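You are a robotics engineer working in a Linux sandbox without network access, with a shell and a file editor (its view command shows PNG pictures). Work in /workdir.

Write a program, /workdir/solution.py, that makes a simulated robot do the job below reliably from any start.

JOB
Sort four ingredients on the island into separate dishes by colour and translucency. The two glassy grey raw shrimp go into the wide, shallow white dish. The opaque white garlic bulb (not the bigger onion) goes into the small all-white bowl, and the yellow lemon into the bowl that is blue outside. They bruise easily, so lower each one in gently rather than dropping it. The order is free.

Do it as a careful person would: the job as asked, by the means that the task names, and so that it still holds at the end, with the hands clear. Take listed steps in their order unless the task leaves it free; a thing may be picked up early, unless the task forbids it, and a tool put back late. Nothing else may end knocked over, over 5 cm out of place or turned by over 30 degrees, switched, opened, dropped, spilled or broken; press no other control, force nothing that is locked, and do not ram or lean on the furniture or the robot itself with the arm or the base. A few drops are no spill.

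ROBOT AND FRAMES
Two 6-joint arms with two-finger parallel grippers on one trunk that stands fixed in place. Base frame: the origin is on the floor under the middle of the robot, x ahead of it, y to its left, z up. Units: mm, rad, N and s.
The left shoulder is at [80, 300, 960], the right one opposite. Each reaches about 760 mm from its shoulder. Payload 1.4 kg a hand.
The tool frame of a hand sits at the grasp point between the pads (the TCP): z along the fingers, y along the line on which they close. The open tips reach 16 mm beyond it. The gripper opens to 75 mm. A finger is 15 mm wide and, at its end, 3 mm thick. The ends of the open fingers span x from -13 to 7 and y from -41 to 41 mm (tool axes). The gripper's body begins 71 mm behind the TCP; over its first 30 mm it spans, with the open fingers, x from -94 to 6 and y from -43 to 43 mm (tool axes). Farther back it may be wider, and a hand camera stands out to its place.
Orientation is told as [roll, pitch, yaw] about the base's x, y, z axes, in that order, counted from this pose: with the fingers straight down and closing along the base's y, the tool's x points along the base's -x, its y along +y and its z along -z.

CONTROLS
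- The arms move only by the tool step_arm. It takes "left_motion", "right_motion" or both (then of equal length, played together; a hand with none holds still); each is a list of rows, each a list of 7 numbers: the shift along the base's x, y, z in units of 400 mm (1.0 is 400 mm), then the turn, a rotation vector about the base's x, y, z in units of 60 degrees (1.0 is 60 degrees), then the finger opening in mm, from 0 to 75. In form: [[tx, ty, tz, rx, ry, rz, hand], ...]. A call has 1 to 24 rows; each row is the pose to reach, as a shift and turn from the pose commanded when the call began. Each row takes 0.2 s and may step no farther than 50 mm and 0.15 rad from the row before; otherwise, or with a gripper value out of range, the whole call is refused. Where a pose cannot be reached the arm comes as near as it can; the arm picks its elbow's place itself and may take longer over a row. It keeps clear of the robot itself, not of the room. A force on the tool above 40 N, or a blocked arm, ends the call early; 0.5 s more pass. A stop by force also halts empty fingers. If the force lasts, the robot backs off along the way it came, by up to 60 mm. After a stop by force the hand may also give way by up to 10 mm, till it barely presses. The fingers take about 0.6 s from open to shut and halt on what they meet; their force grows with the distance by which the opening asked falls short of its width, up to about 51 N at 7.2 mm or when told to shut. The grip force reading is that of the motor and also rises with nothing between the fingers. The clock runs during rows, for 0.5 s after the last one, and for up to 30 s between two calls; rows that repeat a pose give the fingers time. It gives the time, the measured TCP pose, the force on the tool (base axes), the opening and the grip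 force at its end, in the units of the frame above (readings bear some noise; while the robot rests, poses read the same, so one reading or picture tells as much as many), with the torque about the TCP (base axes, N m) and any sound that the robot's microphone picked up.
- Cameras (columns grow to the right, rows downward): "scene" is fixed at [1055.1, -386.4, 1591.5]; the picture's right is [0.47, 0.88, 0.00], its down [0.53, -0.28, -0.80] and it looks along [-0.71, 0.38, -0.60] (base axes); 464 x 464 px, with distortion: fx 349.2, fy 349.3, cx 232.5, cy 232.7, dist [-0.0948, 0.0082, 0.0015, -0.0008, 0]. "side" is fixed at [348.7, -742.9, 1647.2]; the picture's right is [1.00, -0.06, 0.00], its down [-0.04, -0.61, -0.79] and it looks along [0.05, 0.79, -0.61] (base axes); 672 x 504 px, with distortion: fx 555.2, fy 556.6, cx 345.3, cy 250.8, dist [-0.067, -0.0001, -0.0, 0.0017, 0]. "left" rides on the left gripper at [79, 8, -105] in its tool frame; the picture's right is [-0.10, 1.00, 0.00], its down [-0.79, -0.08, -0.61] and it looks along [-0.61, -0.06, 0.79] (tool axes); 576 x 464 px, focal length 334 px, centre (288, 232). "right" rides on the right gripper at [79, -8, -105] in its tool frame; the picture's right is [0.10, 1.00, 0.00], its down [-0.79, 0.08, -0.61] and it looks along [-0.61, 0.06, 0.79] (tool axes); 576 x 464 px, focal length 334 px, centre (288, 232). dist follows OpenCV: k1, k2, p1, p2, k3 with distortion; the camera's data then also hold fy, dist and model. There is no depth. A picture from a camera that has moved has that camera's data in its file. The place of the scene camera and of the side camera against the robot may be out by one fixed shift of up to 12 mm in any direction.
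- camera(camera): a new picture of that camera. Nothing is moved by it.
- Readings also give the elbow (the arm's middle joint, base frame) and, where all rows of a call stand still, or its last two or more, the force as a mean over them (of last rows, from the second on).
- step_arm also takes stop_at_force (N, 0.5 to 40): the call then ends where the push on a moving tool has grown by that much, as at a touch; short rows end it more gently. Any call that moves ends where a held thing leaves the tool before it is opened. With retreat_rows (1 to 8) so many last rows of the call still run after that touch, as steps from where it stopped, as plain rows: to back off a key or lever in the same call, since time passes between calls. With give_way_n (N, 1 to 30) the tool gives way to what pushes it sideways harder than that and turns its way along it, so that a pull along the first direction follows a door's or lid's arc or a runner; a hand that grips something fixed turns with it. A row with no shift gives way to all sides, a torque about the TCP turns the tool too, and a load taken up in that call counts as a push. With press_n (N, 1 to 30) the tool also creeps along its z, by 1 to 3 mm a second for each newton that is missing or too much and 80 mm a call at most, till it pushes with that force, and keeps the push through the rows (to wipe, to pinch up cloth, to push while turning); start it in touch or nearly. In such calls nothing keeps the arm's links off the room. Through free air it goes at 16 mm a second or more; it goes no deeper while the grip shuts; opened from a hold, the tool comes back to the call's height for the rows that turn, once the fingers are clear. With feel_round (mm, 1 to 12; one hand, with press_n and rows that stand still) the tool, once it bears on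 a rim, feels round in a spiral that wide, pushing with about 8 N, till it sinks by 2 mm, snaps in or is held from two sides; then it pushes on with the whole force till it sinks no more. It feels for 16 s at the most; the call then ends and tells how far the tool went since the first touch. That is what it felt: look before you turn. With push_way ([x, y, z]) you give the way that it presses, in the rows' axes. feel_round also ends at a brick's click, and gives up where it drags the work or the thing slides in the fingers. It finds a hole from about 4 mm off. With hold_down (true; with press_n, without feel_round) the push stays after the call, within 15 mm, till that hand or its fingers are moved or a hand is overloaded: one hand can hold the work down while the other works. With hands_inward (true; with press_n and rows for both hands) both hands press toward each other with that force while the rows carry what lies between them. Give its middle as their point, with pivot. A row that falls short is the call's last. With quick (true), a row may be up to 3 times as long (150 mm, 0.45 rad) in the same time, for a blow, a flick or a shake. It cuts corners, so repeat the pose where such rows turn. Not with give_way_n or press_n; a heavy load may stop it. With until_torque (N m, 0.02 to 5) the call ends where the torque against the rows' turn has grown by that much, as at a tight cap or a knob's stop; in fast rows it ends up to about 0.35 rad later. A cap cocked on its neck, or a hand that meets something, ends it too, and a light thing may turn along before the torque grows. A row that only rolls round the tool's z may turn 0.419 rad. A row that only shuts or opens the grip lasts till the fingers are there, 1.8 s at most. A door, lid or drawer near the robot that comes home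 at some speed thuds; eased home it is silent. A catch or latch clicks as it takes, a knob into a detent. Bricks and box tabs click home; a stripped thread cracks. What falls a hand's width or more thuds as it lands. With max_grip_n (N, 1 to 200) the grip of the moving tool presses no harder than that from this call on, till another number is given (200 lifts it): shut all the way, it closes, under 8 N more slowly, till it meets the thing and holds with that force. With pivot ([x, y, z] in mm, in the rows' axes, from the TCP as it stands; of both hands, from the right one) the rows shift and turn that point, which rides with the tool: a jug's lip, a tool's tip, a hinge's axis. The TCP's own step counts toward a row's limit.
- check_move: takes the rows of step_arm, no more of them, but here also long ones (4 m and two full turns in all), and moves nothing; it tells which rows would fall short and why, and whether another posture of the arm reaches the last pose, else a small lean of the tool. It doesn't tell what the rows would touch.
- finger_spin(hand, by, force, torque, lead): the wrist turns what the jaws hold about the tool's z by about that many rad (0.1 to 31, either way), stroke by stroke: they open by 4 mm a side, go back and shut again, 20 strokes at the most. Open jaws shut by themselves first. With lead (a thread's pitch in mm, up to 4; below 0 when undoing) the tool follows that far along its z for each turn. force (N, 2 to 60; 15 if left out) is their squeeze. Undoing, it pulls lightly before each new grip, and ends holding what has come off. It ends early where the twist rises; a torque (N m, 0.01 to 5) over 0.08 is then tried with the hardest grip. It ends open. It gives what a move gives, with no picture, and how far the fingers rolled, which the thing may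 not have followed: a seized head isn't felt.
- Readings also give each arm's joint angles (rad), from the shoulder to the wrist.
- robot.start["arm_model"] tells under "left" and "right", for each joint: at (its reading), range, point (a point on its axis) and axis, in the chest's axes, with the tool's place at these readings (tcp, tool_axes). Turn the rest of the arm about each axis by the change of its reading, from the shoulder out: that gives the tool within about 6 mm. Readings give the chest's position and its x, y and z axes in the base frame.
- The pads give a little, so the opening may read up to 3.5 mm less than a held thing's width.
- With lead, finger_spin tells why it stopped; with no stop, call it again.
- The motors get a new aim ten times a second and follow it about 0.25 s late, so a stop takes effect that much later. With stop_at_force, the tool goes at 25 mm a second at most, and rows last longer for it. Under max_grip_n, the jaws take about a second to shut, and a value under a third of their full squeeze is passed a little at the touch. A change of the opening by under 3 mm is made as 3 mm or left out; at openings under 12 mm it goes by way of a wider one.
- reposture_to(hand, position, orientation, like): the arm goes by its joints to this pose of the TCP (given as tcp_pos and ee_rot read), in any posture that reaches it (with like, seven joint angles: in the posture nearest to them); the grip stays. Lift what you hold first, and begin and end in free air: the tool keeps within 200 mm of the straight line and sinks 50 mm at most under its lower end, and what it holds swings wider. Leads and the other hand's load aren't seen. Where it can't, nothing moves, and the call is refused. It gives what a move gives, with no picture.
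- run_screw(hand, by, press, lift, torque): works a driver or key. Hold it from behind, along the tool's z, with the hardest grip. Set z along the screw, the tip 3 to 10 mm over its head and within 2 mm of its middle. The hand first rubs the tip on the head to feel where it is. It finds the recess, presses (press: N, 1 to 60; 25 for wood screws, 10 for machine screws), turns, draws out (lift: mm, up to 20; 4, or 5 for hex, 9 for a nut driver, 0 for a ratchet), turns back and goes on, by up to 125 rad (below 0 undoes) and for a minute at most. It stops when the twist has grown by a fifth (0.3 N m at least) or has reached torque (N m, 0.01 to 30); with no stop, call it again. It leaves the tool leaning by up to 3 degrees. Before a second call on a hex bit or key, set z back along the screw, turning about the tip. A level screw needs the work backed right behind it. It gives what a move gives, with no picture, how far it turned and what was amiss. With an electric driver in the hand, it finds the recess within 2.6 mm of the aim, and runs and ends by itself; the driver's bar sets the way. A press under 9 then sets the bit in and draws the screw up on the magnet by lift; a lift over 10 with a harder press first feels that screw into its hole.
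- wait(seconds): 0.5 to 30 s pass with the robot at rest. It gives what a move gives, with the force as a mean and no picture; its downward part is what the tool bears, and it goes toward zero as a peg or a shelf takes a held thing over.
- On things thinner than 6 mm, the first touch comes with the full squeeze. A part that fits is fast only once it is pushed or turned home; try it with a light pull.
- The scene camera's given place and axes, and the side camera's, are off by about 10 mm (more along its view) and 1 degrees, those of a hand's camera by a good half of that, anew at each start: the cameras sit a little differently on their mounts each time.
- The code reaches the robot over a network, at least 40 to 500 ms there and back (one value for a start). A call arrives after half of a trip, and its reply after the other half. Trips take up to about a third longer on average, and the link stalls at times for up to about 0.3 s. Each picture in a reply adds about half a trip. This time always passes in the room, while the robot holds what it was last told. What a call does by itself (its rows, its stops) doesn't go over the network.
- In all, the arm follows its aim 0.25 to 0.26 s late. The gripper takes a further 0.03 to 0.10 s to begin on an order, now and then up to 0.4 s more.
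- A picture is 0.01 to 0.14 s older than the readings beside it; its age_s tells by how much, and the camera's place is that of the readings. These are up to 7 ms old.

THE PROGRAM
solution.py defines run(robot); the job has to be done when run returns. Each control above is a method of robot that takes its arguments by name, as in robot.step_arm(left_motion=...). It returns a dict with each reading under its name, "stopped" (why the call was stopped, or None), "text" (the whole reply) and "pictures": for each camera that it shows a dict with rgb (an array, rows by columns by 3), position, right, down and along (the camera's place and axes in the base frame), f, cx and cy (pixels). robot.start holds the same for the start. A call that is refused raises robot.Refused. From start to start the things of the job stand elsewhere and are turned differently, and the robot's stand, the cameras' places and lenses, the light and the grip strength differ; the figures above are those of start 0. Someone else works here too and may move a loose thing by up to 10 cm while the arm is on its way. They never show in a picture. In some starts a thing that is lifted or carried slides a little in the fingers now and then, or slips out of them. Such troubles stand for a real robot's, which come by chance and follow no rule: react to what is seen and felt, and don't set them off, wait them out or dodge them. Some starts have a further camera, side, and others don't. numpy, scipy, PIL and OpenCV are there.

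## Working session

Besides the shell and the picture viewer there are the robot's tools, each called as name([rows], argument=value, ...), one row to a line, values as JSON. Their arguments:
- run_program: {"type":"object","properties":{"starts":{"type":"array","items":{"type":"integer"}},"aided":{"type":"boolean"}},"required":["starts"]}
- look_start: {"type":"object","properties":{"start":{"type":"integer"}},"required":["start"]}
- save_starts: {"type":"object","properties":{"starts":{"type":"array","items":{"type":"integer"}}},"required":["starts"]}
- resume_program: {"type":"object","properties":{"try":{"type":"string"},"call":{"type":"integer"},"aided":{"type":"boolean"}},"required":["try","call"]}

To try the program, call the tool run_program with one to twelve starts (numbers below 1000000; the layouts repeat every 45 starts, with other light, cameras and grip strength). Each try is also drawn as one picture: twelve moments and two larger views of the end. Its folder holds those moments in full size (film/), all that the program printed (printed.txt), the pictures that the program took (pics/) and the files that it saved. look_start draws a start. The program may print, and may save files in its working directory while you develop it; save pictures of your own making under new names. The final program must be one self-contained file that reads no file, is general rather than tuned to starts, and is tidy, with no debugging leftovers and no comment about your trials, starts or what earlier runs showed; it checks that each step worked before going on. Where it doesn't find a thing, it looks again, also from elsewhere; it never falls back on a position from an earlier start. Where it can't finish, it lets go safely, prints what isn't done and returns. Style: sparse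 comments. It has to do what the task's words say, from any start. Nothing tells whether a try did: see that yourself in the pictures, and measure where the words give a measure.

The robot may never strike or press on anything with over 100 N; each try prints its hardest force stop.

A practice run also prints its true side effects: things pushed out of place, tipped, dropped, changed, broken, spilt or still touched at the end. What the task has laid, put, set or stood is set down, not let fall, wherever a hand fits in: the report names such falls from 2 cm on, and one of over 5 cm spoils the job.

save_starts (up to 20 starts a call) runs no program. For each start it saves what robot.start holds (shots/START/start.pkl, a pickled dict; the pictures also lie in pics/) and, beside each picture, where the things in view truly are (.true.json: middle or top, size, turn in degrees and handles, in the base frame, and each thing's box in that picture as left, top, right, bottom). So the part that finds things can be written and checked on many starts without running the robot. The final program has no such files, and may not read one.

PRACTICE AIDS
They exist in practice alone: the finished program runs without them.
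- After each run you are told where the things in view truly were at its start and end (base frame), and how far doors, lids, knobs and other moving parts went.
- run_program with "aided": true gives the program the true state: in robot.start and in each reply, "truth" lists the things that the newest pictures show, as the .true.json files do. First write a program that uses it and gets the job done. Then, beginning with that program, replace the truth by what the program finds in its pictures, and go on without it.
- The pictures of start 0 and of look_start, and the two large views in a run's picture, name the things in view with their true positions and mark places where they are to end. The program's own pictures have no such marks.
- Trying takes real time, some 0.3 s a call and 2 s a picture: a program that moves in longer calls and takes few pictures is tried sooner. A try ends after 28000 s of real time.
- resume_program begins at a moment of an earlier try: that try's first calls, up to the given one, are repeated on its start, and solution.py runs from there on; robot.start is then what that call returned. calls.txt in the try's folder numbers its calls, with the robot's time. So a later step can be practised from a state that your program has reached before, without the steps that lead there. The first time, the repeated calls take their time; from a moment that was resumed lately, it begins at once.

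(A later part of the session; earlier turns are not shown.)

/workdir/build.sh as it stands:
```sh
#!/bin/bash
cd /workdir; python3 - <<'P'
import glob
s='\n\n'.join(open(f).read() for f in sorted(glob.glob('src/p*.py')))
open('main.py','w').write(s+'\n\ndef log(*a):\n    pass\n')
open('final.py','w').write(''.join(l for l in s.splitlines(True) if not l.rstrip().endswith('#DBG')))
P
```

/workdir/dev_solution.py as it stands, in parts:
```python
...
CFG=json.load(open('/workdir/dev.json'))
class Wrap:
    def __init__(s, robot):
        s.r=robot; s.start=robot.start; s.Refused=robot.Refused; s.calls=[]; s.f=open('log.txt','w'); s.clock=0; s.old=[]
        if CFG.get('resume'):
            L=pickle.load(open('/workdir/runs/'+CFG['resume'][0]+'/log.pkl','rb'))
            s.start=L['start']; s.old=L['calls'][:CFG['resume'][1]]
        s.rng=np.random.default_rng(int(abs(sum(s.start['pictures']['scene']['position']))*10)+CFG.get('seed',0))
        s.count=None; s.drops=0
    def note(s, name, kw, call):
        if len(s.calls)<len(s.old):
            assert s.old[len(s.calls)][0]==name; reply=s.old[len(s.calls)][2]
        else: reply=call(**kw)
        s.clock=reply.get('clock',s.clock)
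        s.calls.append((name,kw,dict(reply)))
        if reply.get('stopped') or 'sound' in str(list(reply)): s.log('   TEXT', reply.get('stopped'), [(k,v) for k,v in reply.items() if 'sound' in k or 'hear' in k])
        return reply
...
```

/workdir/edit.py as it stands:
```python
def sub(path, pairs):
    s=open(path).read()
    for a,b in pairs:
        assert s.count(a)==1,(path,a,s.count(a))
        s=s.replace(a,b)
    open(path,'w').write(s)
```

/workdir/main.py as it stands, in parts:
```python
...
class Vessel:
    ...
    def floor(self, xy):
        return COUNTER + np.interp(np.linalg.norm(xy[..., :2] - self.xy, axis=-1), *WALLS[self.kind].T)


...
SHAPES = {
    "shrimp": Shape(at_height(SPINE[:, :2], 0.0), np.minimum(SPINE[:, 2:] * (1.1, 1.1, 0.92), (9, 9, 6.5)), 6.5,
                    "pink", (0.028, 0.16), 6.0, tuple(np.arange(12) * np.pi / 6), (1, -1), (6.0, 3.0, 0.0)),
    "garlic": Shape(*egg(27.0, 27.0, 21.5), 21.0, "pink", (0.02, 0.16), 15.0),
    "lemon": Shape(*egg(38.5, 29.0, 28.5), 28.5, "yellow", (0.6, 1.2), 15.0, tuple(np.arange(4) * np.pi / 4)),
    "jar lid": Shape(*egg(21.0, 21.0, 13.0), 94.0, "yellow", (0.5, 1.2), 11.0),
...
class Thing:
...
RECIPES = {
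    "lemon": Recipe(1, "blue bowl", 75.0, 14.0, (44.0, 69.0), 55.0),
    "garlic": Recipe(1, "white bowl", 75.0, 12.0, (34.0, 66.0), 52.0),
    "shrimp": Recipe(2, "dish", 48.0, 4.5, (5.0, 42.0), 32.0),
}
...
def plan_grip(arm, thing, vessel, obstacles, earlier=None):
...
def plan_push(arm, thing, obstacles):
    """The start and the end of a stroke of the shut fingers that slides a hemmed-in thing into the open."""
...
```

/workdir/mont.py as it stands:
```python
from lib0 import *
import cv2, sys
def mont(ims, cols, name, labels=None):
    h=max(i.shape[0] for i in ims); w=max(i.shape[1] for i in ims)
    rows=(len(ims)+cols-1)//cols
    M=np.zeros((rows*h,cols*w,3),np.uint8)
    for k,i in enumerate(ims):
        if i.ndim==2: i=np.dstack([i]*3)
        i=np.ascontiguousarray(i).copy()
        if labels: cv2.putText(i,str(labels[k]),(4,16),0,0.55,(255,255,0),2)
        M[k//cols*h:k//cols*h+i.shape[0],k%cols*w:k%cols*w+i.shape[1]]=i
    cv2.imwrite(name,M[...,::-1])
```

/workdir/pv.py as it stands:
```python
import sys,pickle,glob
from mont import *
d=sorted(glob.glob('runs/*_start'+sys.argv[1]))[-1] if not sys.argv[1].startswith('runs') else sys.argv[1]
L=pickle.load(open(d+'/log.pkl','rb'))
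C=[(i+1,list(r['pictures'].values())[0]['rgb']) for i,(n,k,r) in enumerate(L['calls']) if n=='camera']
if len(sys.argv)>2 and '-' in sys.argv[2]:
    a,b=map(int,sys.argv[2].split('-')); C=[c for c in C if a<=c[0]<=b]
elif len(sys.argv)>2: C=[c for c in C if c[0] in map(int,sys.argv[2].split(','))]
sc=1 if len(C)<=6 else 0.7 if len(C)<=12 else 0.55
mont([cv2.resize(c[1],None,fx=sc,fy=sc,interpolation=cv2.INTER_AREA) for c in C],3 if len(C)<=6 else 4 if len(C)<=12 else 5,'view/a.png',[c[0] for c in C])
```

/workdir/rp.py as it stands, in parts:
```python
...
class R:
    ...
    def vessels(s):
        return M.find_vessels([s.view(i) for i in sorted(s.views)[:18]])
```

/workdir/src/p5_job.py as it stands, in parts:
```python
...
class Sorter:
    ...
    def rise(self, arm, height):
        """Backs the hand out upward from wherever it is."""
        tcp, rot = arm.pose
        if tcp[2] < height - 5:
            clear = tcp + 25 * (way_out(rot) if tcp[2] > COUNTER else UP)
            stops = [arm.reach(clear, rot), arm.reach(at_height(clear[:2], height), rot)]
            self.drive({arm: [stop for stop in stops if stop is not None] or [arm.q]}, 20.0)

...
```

```bash
cd /workdir && python3 -c "
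import rp,main as M,numpy as np
from scipy.spatial.transform import Rotation
e=lambda R:np.degrees(Rotation.from_matrix(R@M.DOWN).as_euler('xyz')).round()
r=rp.R(64); V=r.vessels(); arm=r.S.arms[1]; obs=list(V.values())
for kind in ('lemon','garlic','shrimp'):
  for name,offs in (('white bowl',[(0,0),(15,0)]),('dish',[(0,0),(60,0),(-60,0),(0,-62),(-80,0),(80,0),(0,-80)])):
    for off in offs:
      xy=V[name].xy+off
      if kind!='shrimp' and np.hypot(*off)>70: continue
      th=M.Thing(kind,np.r_[xy,V[name].floor(xy)+M.SHAPES[kind].rise],np.eye(3))
      g=M.plan_grip(arm,th,V[M.RECIPES[kind].vessel],obs); g2=M.plan_grip(arm,th,V['dish'],obs)
      p=None if g else M.plan_push(arm,th,obs)
      print(kind,name,off,g and (e(g.rot),round(g.cost)),g2 and e(g2.rot),p and e(p[0].rot))
"
```

```text
lemon white bowl (0, 0) None None None
lemon white bowl (15, 0) (array([  0., -50.,   0.]), 22) None None
lemon dish (0, 0) (array([ 12., -39.,  -8.]), 14) [  0. -50.   0.] None
lemon dish (60, 0) (array([ 14., -49., -11.]), 26) None None
lemon dish (-60, 0) (array([  0., -40.,   0.]), 6) [  0. -40.   0.] None
lemon dish (0, -62) (array([  0., -40.,   0.]), 29) [-27. -47.  21.] None
garlic white bowl (0, 0) None None None
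garlic white bowl (15, 0) (array([-23., -38.,  45.]), 44) [-23. -38.  45.] None
garlic dish (0, 0) (array([  0., -40.,  30.]), 20) [  0. -40.  30.] None
garlic dish (60, 0) (array([-23., -38.,  75.]), 45) [-23. -38.  75.] None
garlic dish (-60, 0) (array([  0., -30.,  15.]), 20) [  0. -30.  15.] None
garlic dish (0, -62) (array([-11., -30.,  65.]), 28) [-11. -30.  65.] None
shrimp white bowl (0, 0) None None None
shrimp white bowl (15, 0) None None None
shrimp dish (0, 0) None None None
shrimp dish (60, 0) None None None
shrimp dish (-60, 0) None None None
shrimp dish (0, -62) None None None
shrimp dish (-80, 0) None None None
shrimp dish (80, 0) None None None
shrimp dish (0, -80) None None None
```

resume_program(try="011_start64", call=93, aided=true)

```text
start 64: the program ran to its end; ended at 159 s after 0 calls; force stops 0; side effects: none; picture: runs/012_start64/film.png
truly, at the start (base frame, mm): garlic bulb middle [501.0, -350.0, 936.0], turned 43.0 degrees; cereal bowl middle [637.0, -186.0, 944.0], turned -110.0 degrees; lemon middle [426.0, 466.0, 938.0], turned 112.0 degrees; cereal bowl middle [703.0, 313.0, 944.0], turned -72.0 degrees; peeled shrimp middle [498.0, -168.0, 916.0], turned -84.0 degrees; shrimp dish middle [520.0, 50.0, 932.0], turned 180.0 degrees; peeled shrimp middle [464.0, 241.0, 916.0], turned -177.0 degrees; paprika jar middle [510.0, -500.0, 960.0], turned 90.0 degrees; lid middle [510.0, -500.0, 1004.0], turned 90.0 degrees; oregano jar middle [540.0, -430.0, 960.0], turned 90.0 degrees; salt shaker middle [530.0, -570.0, 954.0], turned 90.0 degrees; lid middle [540.0, -430.0, 1004.0], turned 90.0 degrees; pepper mill middle [480.0, -650.0, 1000.0], turned 90.0 degrees; hot sauce bottle middle [500.0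, -750.0, 1001.0], turned 90.0 degrees; lid middle [500.0, -750.0, 1087.0], turned 90.0 degrees
truly, at the end (base frame, mm): garlic bulb middle [651.0, -179.0, 946.0], turned 97.0 degrees; cereal bowl middle [637.0, -186.0, 944.0], turned -110.0 degrees; lemon middle [722.0, 309.0, 949.0], turned 12.0 degrees; cereal bowl middle [703.0, 313.0, 944.0], turned -72.0 degrees; peeled shrimp middle [585.0, -190.0, 914.0], turned -104.0 degrees; shrimp dish middle [520.0, 50.0, 932.0], turned 180.0 degrees; peeled shrimp middle [464.0, 241.0, 916.0], turned -177.0 degrees; lid middle [540.0, -430.0, 1004.0], turned 90.0 degrees; oregano jar middle [540.0, -430.0, 960.0], turned 90.0 degrees; lid middle [510.0, -500.0, 1004.0], turned 90.0 degrees; paprika jar middle [510.0, -500.0, 960.0], turned 90.0 degrees; salt shaker middle [530.0, -570.0, 954.0], turned 90.0 degrees
truly, parts that move: kitchen timer's dial turns from 0 (shut) to 355 (open) degrees: 0 at the start, 0 to 0 on the way, 0 at the end; heat dial turns from 0 (shut) to 180 (open) degrees: 0 at the start, 0 to 0 on the way, 0 at the end
Traceback (most recent call last):
  File "solution.py", line 42, in run
    try: main.run(w)
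         ~~~~~~~~^^^
  File "/workdir/main.py", line 1636, in run
    sorter.work()
    ~~~~~~~~~~~^^
  File "/workdir/main.py", line 1623, in work
    self.sort(thing)
    ~~~~~~~~~^^^^^^^
  File "/workdir/main.py", line 1607, in sort
    self.check(arm, left)
    ~~~~~~~~~~^^^^^^^^^^^
  File "/workdir/main.py", line 1577, in check
    seen = self.search(arm, left, 220.0)
  File "/workdir/main.py", line 1399, in search
    if self.face(arm, thing.pos, OVERLOOK, 0.4, swivel, short):
       ~~~~~~~~~^^^^^^^^^^^^^^^^^^^^^^^^^^^^^^^^^^^^^^^^^^^^^^
  File "/workdir/main.py", line 1323, in face
    self.travel(arm, goal)
    ~~~~~~~~~~~^^^^^^^^^^^
  File "/workdir/main.py", line 1272, in travel
    self.move(arm, plan_route(arm, goal, self.obstacles()), 30.0 if arm.held is None else 20.0)
    ~~~~~~~~~^^^^^^^^^^^^^^^^^^^^^^^^^^^^^^^^^^^^^^^^^^^^^^^^^^^^^^^^^^^^^^^^^^^^^^^^^^^^^^^^^^
  File "/workdir/main.py", line 1263, in move
    trouble = self.drive({arm: stops}, step, **options)
  File "/workdir/main.py", line 1249, in drive
    reply = self.robot.step_arm(**motions, **options)
  File "solution.py", line 35, in step_arm
    return s.note('step_arm',kw,s.r.step_arm)
           ~~~~~~^^^^^^^^^^^^^^^^^^^^^^^^^^^^
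  File "solution.py", line 15, in note
    assert s.old[len(s.calls)][0]==name; reply=s.old[len(s.calls)][2]
           ^^^^^^^^^^^^^^^^^^^^^^^^^^^^
AssertionError
```

```bash
cd /workdir && python3 - <<'E'
from edit import sub
sub('src/p5_job.py',[('        if tcp[2] < height - 5:\n            clear','        if tcp[2] < height - 12:\n            clear')])
sub('dev_solution.py',[('''        if len(s.calls)<len(s.old):
            assert s.old[len(s.calls)][0]==name; reply=s.old[len(s.calls)][2]
''','''        if s.old:
            while name=='camera' and s.old[0][0]!=name: s.old.pop(0)
            reply=s.old.pop(0)[2] if s.old[0][0]==name else s.last
            if name=='step_arm': s.last=reply
''')])
E
./build.sh; cp dev_solution.py solution.py
```

```text
(no output)
```

resume_program(try="011_start64", call=93, aided=true)

```text
start 64: the program ran to its end; ended at 273 s after 56 calls; force stops 0; side effects: shrimp was dropped, not set down; picture: runs/013_start64/film.png
truly, at the start (base frame, mm): garlic bulb middle [501.0, -350.0, 936.0], turned 43.0 degrees; cereal bowl middle [637.0, -186.0, 944.0], turned -110.0 degrees; lemon middle [426.0, 466.0, 938.0], turned 112.0 degrees; cereal bowl middle [703.0, 313.0, 944.0], turned -72.0 degrees; peeled shrimp middle [498.0, -168.0, 916.0], turned -84.0 degrees; shrimp dish middle [520.0, 50.0, 932.0], turned 180.0 degrees; peeled shrimp middle [464.0, 241.0, 916.0], turned -177.0 degrees; paprika jar middle [510.0, -500.0, 960.0], turned 90.0 degrees; lid middle [510.0, -500.0, 1004.0], turned 90.0 degrees; oregano jar middle [540.0, -430.0, 960.0], turned 90.0 degrees; salt shaker middle [530.0, -570.0, 954.0], turned 90.0 degrees; lid middle [540.0, -430.0, 1004.0], turned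 90.0 degrees; pepper mill middle [480.0, -650.0, 1000.0], turned 90.0 degrees; hot sauce bottle middle [500.0, -750.0, 1001.0], turned 90.0 degrees; lid middle [500.0, -750.0, 1087.0], turned 90.0 degrees
truly, at the end (base frame, mm): garlic bulb middle [651.0, -179.0, 946.0], turned 97.0 degrees; cereal bowl middle [637.0, -186.0, 944.0], turned -110.0 degrees; lemon middle [722.0, 309.0, 949.0], turned 12.0 degrees; cereal bowl middle [703.0, 313.0, 944.0], turned -72.0 degrees; peeled shrimp middle [471.0, 108.0, 922.0], turned -38.0 degrees; shrimp dish middle [520.0, 50.0, 932.0], turned 180.0 degrees; peeled shrimp middle [511.0, 83.0, 921.0], turned 167.0 degrees; lid middle [540.0, -430.0, 1004.0], turned 90.0 degrees; lid middle [510.0, -500.0, 1004.0], turned 90.0 degrees; oregano jar middle [540.0, -430.0, 960.0], turned 90.0 degrees; paprika jar middle [510.0, -500.0, 960.0], turned 90.0 degrees; salt shaker middle [530.0, -570.0, 954.0], turned 90.0 degrees; pepper mill middle [480.0, -650.0, 1000.0], turned 90.0 degrees
93 SETBACK stopped in row 5 (right hand): the held thing left the tool; the comma
99 NOTE left unseen shrimp None
```

```bash
cd /workdir && sed -n '/SETBACK/,$p' runs/013_start64/log.txt | cut -c1-200 | grep -v -E "gap 7[45]\.. 0\.. *$" | head -70; cat runs/013_start64/printed.txt; python3 pv.py runs/013_start64 94-160
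```

```text
 93 158.7 SETBACK carry stopped in row 5 (right hand): the held thing left the tool; the commanded pose is now the measured one
 93 158.7 SETBACK stopped in row 5 (right hand): the held thing left the tool; the commanded pose is now the measured one
 94 189.4   drive r 3 [ 498.4   32.7 1026.8] miss [ -6.4 190.6  30.8] F [-0.4, 0.3, 0.4] gap 18.5 2.2 
 95 191.1   drive r 14 [ 502.8   99.  1048.2] miss [11.3 71.4  8.2] F [-0.2, -1.3, 0.7] gap 18.5 3.1 right hand out of reach, approached as far as the arm can
 97 194.5   spot shrimp []
 99 197.5   spot shrimp []
 99 197.5 NOTE left unseen shrimp None
 99 197.5   grip (array([464.8, 234.2, 928. ]), array([  0., -10., -23.]), np.float64(1.3))
 99 197.5 == shrimp left [472. 241. 916.]
102 204.2   spot shrimp [([1.5, -0.6, 0.0], 2, 0, np.float64(0.89))]
102 204.2   grip (array([466.6, 233.3, 928. ]), array([  0., -10., -21.]), np.float64(1.5))
103 207.0   drive l 5 [463.3 235.9 962. ] miss [-0.7  1.6  2.2] F [-6.6, 1.8, -2.8] gap 47.9 0.2 
103 207.0   crept [-0.7  1.6  2.2]
104 207.0   spot shrimp [([0.3, 0.5, 0.0], 1, 0, np.float64(0.86))]
104 207.0   grip (array([467. , 233.7, 928. ]), array([ -0., -10., -20.]), np.float64(1.3))
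105 210.4   drive l 8 [467.5 234.3 937.6] miss [0.6 0.5 5.7] F [0.2, -0.3, 1.3] gap 47.9 0.1 
106 211.6   drive l 3 [465.8 234.8 929.8] miss [-0.7  1.4  3.6] F [-2.9, 0.7, -0.4] gap 47.9 0.0 
107 212.8   drive l 3 [467.3 233.9 927.5] miss [0.1 1.2 2.4] F [-5.7, 1.4, -1.5] gap 47.9 0.1 
107 212.8   crept [ 0.3  0.2 -0.5]
108 216.6   drive l 3 [467.9 233.5 927.6] miss [0.7 0.8 2.5] F [-0.2, 0.6, 0.4] gap 16.4 4.7 
109 218.6   drive l 7 [464.3 234.  954.2] miss [-0.1 -0.6 -5.7] F [0.0, 0.9, -1.4] gap 16.4 4.0 
110 222.2   drive l 15 [ 509.7   53.2 1028.9] miss [-1.2  2.1  1.9] F [-5.1, 2.8, -2.6] gap 16.4 3.9 
111 222.2   slide -1.0
111 222.2   rim [ 3.3 -2.5] 0.64
111 222.2   release [505.8  80.8 936.7] [-20.  40.  16.] [ -0. -16. -28.] 3.0
112 224.7   drive l 5 [500.1  82.1 992.9] miss [-0.4 -1.3  2.1] F [-10.7, 3.9, -4.8] gap 16.4 3.6 
112 224.7   crept [-0.4 -1.3  2.1]
113 224.7   slide 0.0
114 228.1   drive l 11 [505.7  79.1 946.8] miss [ 0.2 -1.7  6.1] F [-0.3, -1.5, 1.0] gap 16.4 4.0 
115 229.4   drive l 3 [508.7  77.5 944.5] miss [ 3.2 -4.2  9.9] F [-4.2, 1.0, -0.1] gap 16.5 4.3 
115 229.4   crept [ 3.  -3.2  7.8]
116 230.8   drive l 3 [508.4  78.3 943.9] miss [ 2.9 -3.4  9.3] F [-2.0, 0.6, 0.4] gap 28.5 0.1 
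117 233.0   drive l 8 [499.7  83.  983.4] miss [-0.7 -0.2 -7.3] F [-2.9, 0.3, -2.1] gap 28.5 0.0 
118 234.6   drive l 5 [ 495.9   84.1 1032.6] miss [ 0.2 -1.1 -7.4] F [-0.4, 0.0, -1.3] gap 28.5 0.0 
120 236.9   spot shrimp [([-16.7, 10.3, 0.0], -30, 1, np.float64(0.73))]
120 236.9   left shrimp [500.  94. 922.]
149 273.1 shrimp [([483.0, 104.0], np.float64(0.73)), ([509.0, 88.0], np.float64(0.67))]
149 273.1 vessels {'white bowl': ([647.3, -187.3], 0.86), 'dish': ([530.9, 48.0], 0.8), 'blue bowl': ([714.6, 311.6], 0.74)} jars [[520.0, -500.0], [548.0, -429.0]]
93 SETBACK stopped in row 5 (right hand): the held thing left the tool; the comma
99 NOTE left unseen shrimp None
```

View /workdir/view/a.png

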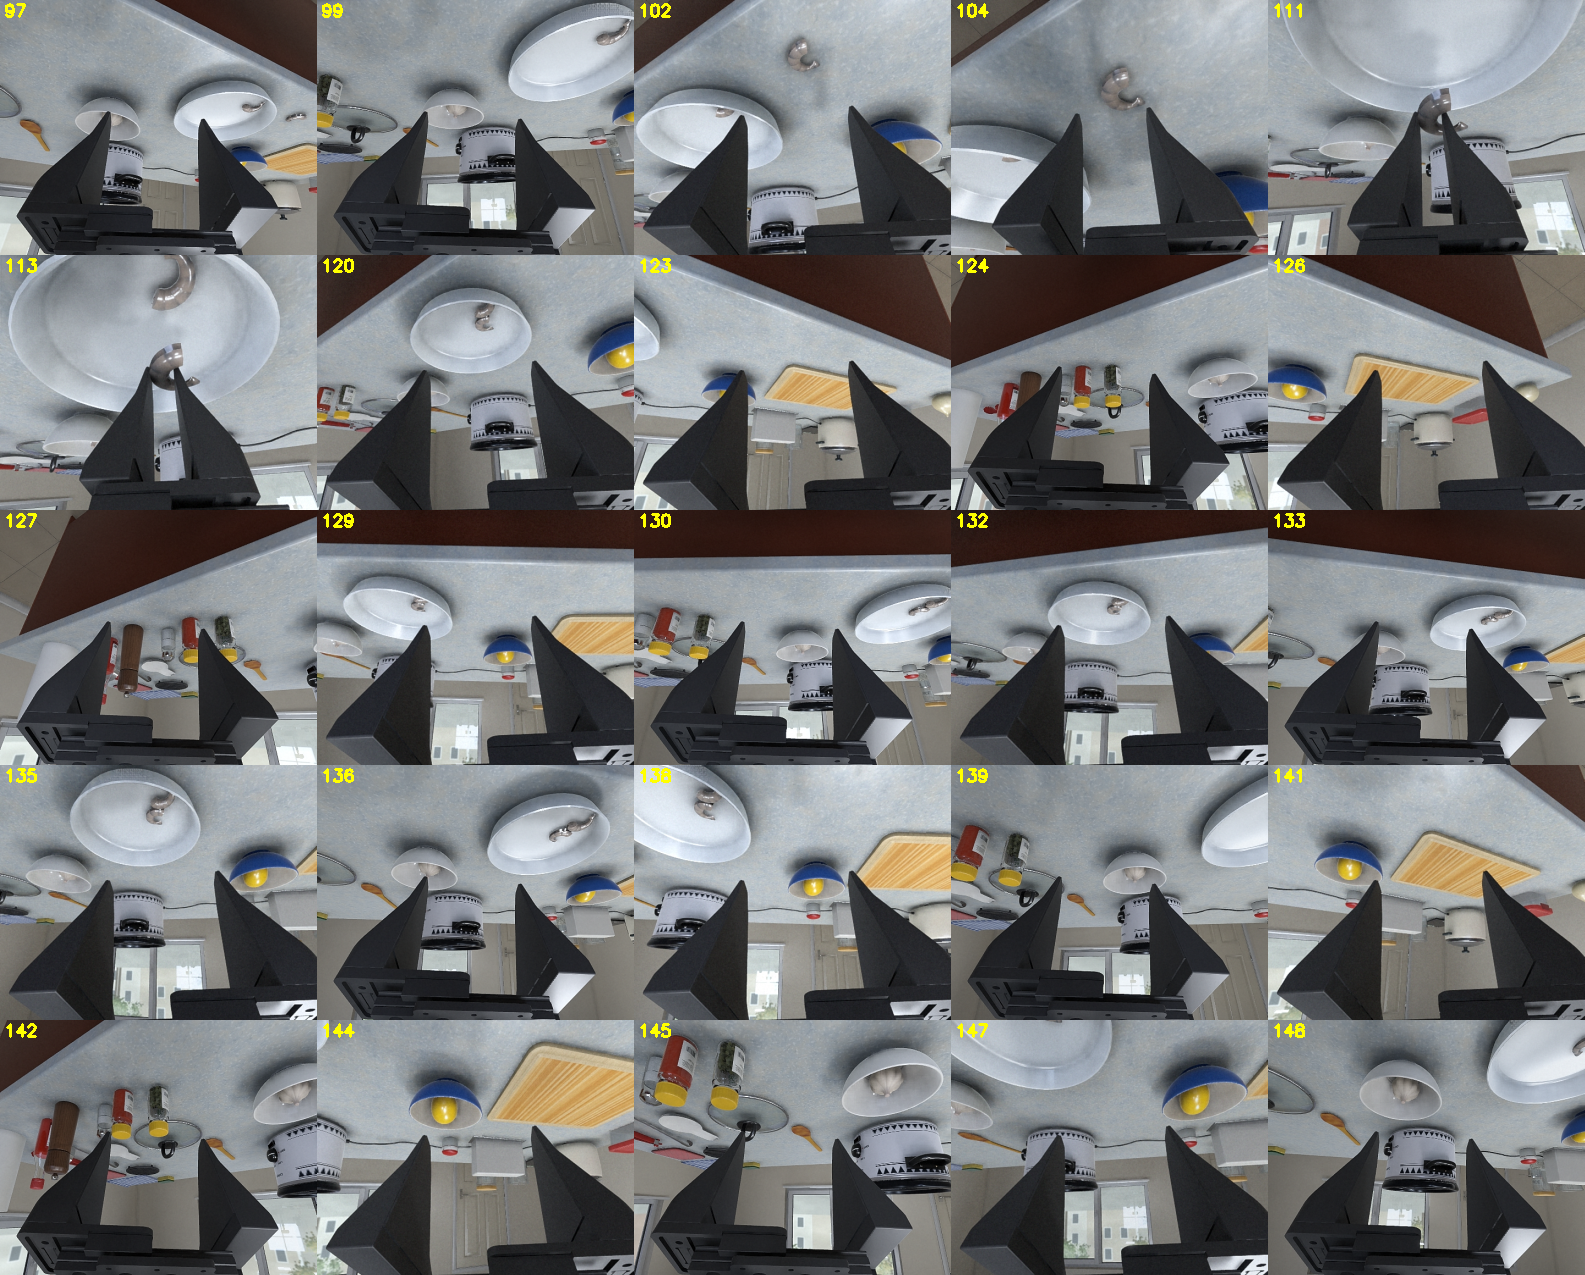

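```bash
cd /workdir && python3 - <<'E'
from edit import sub
sub('dev_solution.py',[("s.old=L['calls'][:CFG['resume'][1]]\n","s.old=L['calls'][:CFG['resume'][1]]\n            s.old[-1]=(*s.old[-1][:2],robot.start); print('resumed:',robot.start.get('stopped'),robot.start.get('right_finger_gap'),robot.start.get('left_finger_gap'))\n")])
E
cp dev_solution.py solution.py;  echo '{"resume":["011_start64",94]}' > dev.json
```

```text
(no output)
```

resume_program(try="011_start64", call=94, aided=true)

```text
start 64: the program ran to its end; ended at 399 s after 139 calls; force stops 0; side effects: shrimp was dropped, not set down; picture: runs/014_start64/film.png
truly, at the start (base frame, mm): garlic bulb middle [501.0, -350.0, 936.0], turned 43.0 degrees; cereal bowl middle [637.0, -186.0, 944.0], turned -110.0 degrees; lemon middle [426.0, 466.0, 938.0], turned 112.0 degrees; cereal bowl middle [703.0, 313.0, 944.0], turned -72.0 degrees; peeled shrimp middle [498.0, -168.0, 916.0], turned -84.0 degrees; shrimp dish middle [520.0, 50.0, 932.0], turned 180.0 degrees; peeled shrimp middle [464.0, 241.0, 916.0], turned -177.0 degrees; paprika jar middle [510.0, -500.0, 960.0], turned 90.0 degrees; lid middle [510.0, -500.0, 1004.0], turned 90.0 degrees; oregano jar middle [540.0, -430.0, 960.0], turned 90.0 degrees; salt shaker middle [530.0, -570.0, 954.0], turned 90.0 degrees; lid middle [540.0, -430.0, 1004.0], turned 90.0 degrees; pepper mill middle [480.0, -650.0, 1000.0], turned 90.0 degrees; hot sauce bottle middle [500.0, -750.0, 1001.0], turned 90.0 degrees; lid middle [500.0, -750.0, 1087.0], turned 90.0 degrees
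truly, at the end (base frame, mm): garlic bulb middle [651.0, -179.0, 946.0], turned 97.0 degrees; cereal bowl middle [637.0, -186.0, 944.0], turned -110.0 degrees; lemon middle [722.0, 309.0, 949.0], turned 12.0 degrees; cereal bowl middle [703.0, 313.0, 944.0], turned -72.0 degrees; peeled shrimp middle [492.0, 110.0, 921.0], turned -42.0 degrees; shrimp dish middle [520.0, 50.0, 932.0], turned 180.0 degrees; peeled shrimp middle [498.0, 86.0, 921.0], turned -180.0 degrees; lid middle [540.0, -430.0, 1004.0], turned 90.0 degrees; lid middle [510.0, -500.0, 1004.0], turned 90.0 degrees; oregano jar middle [540.0, -430.0, 960.0], turned 90.0 degrees; paprika jar middle [510.0, -500.0, 960.0], turned 90.0 degrees; salt shaker middle [530.0, -570.0, 954.0], turned 90.0 degrees; pepper mill middle [480.0, -650.0, 1000.0], turned 90.0 degrees
resumed: None 18.6 74.9
93 SETBACK stopped in row 5 (right hand): the held thing left the tool; the comma
99 NOTE left unseen shrimp None
Not done: 1 shrimp not seen in the dish.
```

```bash
cd /workdir && echo '{"drop":0.55}' > dev.json
```

```text
(no output)
```

run_program(starts=[66,67,68,69], aided=true)

```text
start 66: the program ran to its end; ended at 395 s after 221 calls; force stops 0; side effects: shrimp broken; picture: runs/015_start66/film.png
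truly, at the start (base frame, mm): garlic bulb middle [373.0, -220.0, 936.0], turned -71.0 degrees; cereal bowl middle [626.0, -304.0, 944.0], turned 66.0 degrees; lemon middle [450.0, 163.0, 938.0], turned 92.0 degrees; cereal bowl middle [710.0, 200.0, 944.0], turned -24.0 degrees; peeled shrimp middle [475.0, -218.0, 916.0], turned 22.0 degrees; shrimp dish middle [556.0, -44.0, 932.0], turned -90.0 degrees; peeled shrimp middle [373.0, 100.0, 916.0], turned -16.0 degrees; lid middle [490.0, -530.0, 1004.0], turned 90.0 degrees; lid middle [460.0, -600.0, 1004.0], turned 90.0 degrees; oregano jar middle [490.0, -530.0, 960.0], turned 90.0 degrees; paprika jar middle [460.0, -600.0, 960.0], turned 90.0 degrees; salt shaker middle [480.0, -670.0, 954.0], turned 90.0 degrees; pepper mill middle [430.0, -750.0, 1000.0], turned 90.0 degrees; bamboo chopping board middle [621.0, 522.0, 915.0], turned 93.0 degrees; hot sauce bottle middle [450.0, -850.0, 1001.0], turned 90.0 degrees; lid middle [450.0, -850.0, 1087.0], turned 90.0 degrees
truly, at the end (base frame, mm): garlic bulb middle [639.0, -306.0, 944.0], turned -94.0 degrees; cereal bowl middle [626.0, -304.0, 944.0], turned 66.0 degrees; lemon middle [726.0, 199.0, 948.0], turned -2.0 degrees; cereal bowl middle [710.0, 200.0, 944.0], turned -24.0 degrees; peeled shrimp middle [559.0, -74.0, 922.0], turned -33.0 degrees; shrimp dish middle [556.0, -44.0, 932.0], turned -90.0 degrees; peeled shrimp middle [539.0, -8.0, 921.0], turned 5.0 degrees; lid middle [490.0, -530.0, 1004.0], turned 90.0 degrees; oregano jar middle [490.0, -530.0, 960.0], turned 90.0 degrees; lid middle [460.0, -600.0, 1004.0], turned 90.0 degrees; paprika jar middle [460.0, -600.0, 960.0], turned 90.0 degrees; salt shaker middle [480.0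, -670.0, 954.0], turned 90.0 degrees; bamboo chopping board middle [621.0, 522.0, 915.0], turned 93.0 degrees
truly, parts that move: heat dial turns from 0 (shut) to 180 (open) degrees: 0 at the start, 0 to 0 on the way, 0 at the end; kitchen timer's dial turns from 0 (shut) to 355 (open) degrees: 0 at the start, 0 to 0 on the way, 0 at the end
42 SETBACK HARNESS DROP
46 NOTE left outside lemon [454. 175. 938.]
58 SETBACK HARNESS DROP
60 NOTE left unseen garlic None
76 NOTE rim not in place
78 NOTE rim not found 0.0 75
103 SETBACK HARNESS DROP
107 NOTE left outside shrimp [ 470. -222.  916.]
142 SETBACK stopped in row 7 (right hand): the held thing left the tool; the comma
146 NOTE left outside shrimp [ 497. -152.  916.]
158 NOTE slide shrimp 14.0

start 67: the program ran to its end; ended at 575 s after 296 calls; force stops 0; side effects: none; picture: runs/015_start67/film.png
truly, at the start (base frame, mm): garlic bulb middle [496.0, -395.0, 936.0], turned -70.0 degrees; cereal bowl middle [596.0, -267.0, 944.0], turned 179.0 degrees; lemon middle [394.0, 297.0, 938.0], turned -173.0 degrees; cereal bowl middle [683.0, 217.0, 944.0], turned -177.0 degrees; peeled shrimp middle [359.0, -204.0, 916.0], turned 133.0 degrees; shrimp dish middle [555.0, -60.0, 932.0], turned -91.0 degrees; peeled shrimp middle [519.0, 279.0, 916.0], turned -166.0 degrees; lid middle [460.0, -550.0, 1004.0], turned 90.0 degrees; paprika jar middle [460.0, -550.0, 960.0], turned 90.0 degrees; lid middle [490.0, -480.0, 1004.0], turned 90.0 degrees; oregano jar middle [490.0, -480.0, 960.0], turned 90.0 degrees; salt shaker middle [480.0, -620.0, 954.0], turned 90.0 degrees; pepper mill middle [430.0, -700.0, 1000.0], turned 90.0 degrees; bamboo chopping board middle [621.0, 572.0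, 915.0], turned 93.0 degrees
truly, at the end (base frame, mm): garlic bulb middle [614.0, -268.0, 939.0], turned -33.0 degrees; cereal bowl middle [598.0, -267.0, 944.0], turned 179.0 degrees; lemon middle [694.0, 203.0, 947.0], turned 159.0 degrees; cereal bowl middle [683.0, 217.0, 944.0], turned -177.0 degrees; peeled shrimp middle [539.0, -98.0, 921.0], turned 96.0 degrees; shrimp dish middle [555.0, -60.0, 932.0], turned -91.0 degrees; peeled shrimp middle [539.0, -22.0, 921.0], turned -8.0 degrees; lid middle [490.0, -480.0, 1004.0], turned 90.0 degrees; oregano jar middle [490.0, -480.0, 960.0], turned 90.0 degrees; lid middle [460.0, -550.0, 1004.0], turned 90.0 degrees; paprika jar middle [460.0, -550.0, 960.0], turned 90.0 degrees; salt shaker middle [480.0, -620.0, 954.0], turned 90.0 degrees; pepper mill middle [430.0, -700.0, 1000.0], turned 90.0 degrees
truly, parts that move: kitchen timer's dial turns from 0 (shut) to 355 (open) degrees: 0 at the start, 0 to 0 on the way, 0 at the end; heat dial turns from 0 (shut) to 180 (open) degrees: 0 at the start, 0 to 0 on the way, 0 at the end
40 SETBACK HARNESS DROP
43 NOTE left outside lemon [519. 232. 938.]
56 SETBACK HARNESS DROP
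63 NOTE left unseen garlic None
74 SETBACK HARNESS DROP
78 NOTE left outside shrimp [ 409. -189.  916.]
79 NOTE push shrimp [523. 275. 916.] [-68.  18.   0.] [-26.   0.  66.] -30
89 NOTE left outside shrimp [530. 343. 916.]
146 NOTE rim not found 0.0 75
152 SETBACK stopped in row 3 (left hand): the held thing left the tool; the comman

start 68: the program ran to its end; ended at 284 s after 145 calls; force stops 0; side effects: none; picture: runs/015_start68/film.png
truly, at the start (base frame, mm): garlic bulb middle [422.0, -142.0, 936.0], turned 164.0 degrees; cereal bowl middle [684.0, -144.0, 944.0], turned 17.0 degrees; lemon middle [427.0, 555.0, 938.0], turned 119.0 degrees; cereal bowl middle [669.0, 359.0, 944.0], turned 2.0 degrees; peeled shrimp middle [504.0, -113.0, 916.0], turned -78.0 degrees; shrimp dish middle [520.0, 150.0, 932.0], turned 180.0 degrees; peeled shrimp middle [493.0, 459.0, 916.0], turned -39.0 degrees; paprika jar middle [510.0, -400.0, 960.0], turned 90.0 degrees; oregano jar middle [540.0, -330.0, 960.0], turned 90.0 degrees; lid middle [510.0, -400.0, 1004.0], turned 90.0 degrees; lid middle [540.0, -330.0, 1004.0], turned 90.0 degrees; salt shaker middle [530.0, -470.0, 954.0], turned 90.0 degrees; pepper mill middle [480.0, -550.0, 1000.0], turned 90.0 degrees; hot sauce bottle middle [500.0, -650.0, 1001.0], turned 90.0 degrees; lid middle [500.0, -650.0, 1087.0], turned 90.0 degrees
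truly, at the end (base frame, mm): garlic bulb middle [705.0, -137.0, 947.0], turned 148.0 degrees; cereal bowl middle [685.0, -144.0, 944.0], turned 17.0 degrees; lemon middle [676.0, 360.0, 946.0], turned 1.0 degrees; cereal bowl middle [669.0, 359.0, 944.0], turned 2.0 degrees; peeled shrimp middle [528.0, 119.0, 921.0], turned -73.0 degrees; shrimp dish middle [520.0, 150.0, 932.0], turned -180.0 degrees; peeled shrimp middle [527.0, 190.0, 921.0], turned -55.0 degrees; lid middle [510.0, -400.0, 1004.0], turned 90.0 degrees; paprika jar middle [510.0, -400.0, 960.0], turned 90.0 degrees; lid middle [540.0, -330.0, 1004.0], turned 90.0 degrees; oregano jar middle [540.0, -330.0, 960.0], turned 90.0 degrees; pepper mill middle [480.0, -550.0, 1000.0], turned 90.0 degrees; salt shaker middle [530.0, -470.0, 954.0], turned 90.0 degrees; lid middle [500.0, -650.0, 1087.0], turned 90.0 degrees; hot sauce bottle middle [500.0, -650.0, 1001.0], turned 90.0 degrees
truly, parts that move: kitchen timer's dial turns from 0 (shut) to 355 (open) degrees: 0 at the start, 0 to 0 on the way, 0 at the end; heat dial turns from 0 (shut) to 180 (open) degrees: 0 at the start, 0 to 0 on the way, 0 at the end
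90 SETBACK the fingers missed the shrimp

start 69: the program ran to its end; ended at 314 s after 159 calls; force stops 0; side effects: garlic was dropped, not set down; shrimp was dropped, not set down; picture: runs/015_start69/film.png
truly, at the start (base frame, mm): garlic bulb middle [430.0, -457.0, 936.0], turned -79.0 degrees; cereal bowl middle [664.0, -430.0, 944.0], turned 165.0 degrees; lemon middle [417.0, 209.0, 938.0], turned -64.0 degrees; cereal bowl middle [684.0, 81.0, 944.0], turned -95.0 degrees; peeled shrimp middle [495.0, -381.0, 916.0], turned -149.0 degrees; shrimp dish middle [552.0, -136.0, 932.0], turned 85.0 degrees; peeled shrimp middle [563.0, 81.0, 916.0], turned 151.0 degrees; paprika jar middle [510.0, -700.0, 960.0], turned 90.0 degrees; oregano jar middle [540.0, -630.0, 960.0], turned 90.0 degrees; lid middle [510.0, -700.0, 1004.0], turned 90.0 degrees; lid middle [540.0, -630.0, 1004.0], turned 90.0 degrees; salt shaker middle [530.0, -770.0, 954.0], turned 90.0 degrees; pepper mill middle [480.0, -850.0, 1000.0], turned 90.0 degrees; bamboo chopping board middle [671.0, 422.0, 915.0], turned 93.0 degrees; hot sauce bottle middle [500.0, -950.0, 1001.0], turned 90.0 degrees
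truly, at the end (base frame, mm): garlic bulb middle [653.0, -425.0, 936.0], turned -175.0 degrees; cereal bowl middle [664.0, -430.0, 944.0], turned 165.0 degrees; lemon middle [696.0, 69.0, 948.0], turned -23.0 degrees; cereal bowl middle [684.0, 81.0, 944.0], turned -95.0 degrees; peeled shrimp middle [592.0, -108.0, 919.0], turned -59.0 degrees; shrimp dish middle [552.0, -136.0, 932.0], turned 85.0 degrees; peeled shrimp middle [532.0, -100.0, 921.0], turned 148.0 degrees; lid middle [540.0, -630.0, 1004.0], turned 90.0 degrees; oregano jar middle [540.0, -630.0, 960.0], turned 90.0 degrees; lid middle [510.0, -700.0, 1004.0], turned 90.0 degrees; bamboo chopping board middle [671.0, 422.0, 915.0], turned 93.0 degrees
truly, parts that move: kitchen timer's dial turns from 0 (shut) to 355 (open) degrees: 0 at the start, 0 to 0 on the way, 0 at the end; heat dial turns from 0 (shut) to 180 (open) degrees: 0 at the start, 0 to 0 on the way, 0 at the end
70 SETBACK HARNESS DROP
74 NOTE left outside garlic [ 415. -456.  931.]
88 SETBACK HARNESS DROP
92 NOTE left outside shrimp [ 485. -352.  916.]
106 NOTE rim not found 0.0 75
134 SETBACK HARNESS DROP
155 SETBACK the shrimp slipped out
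```

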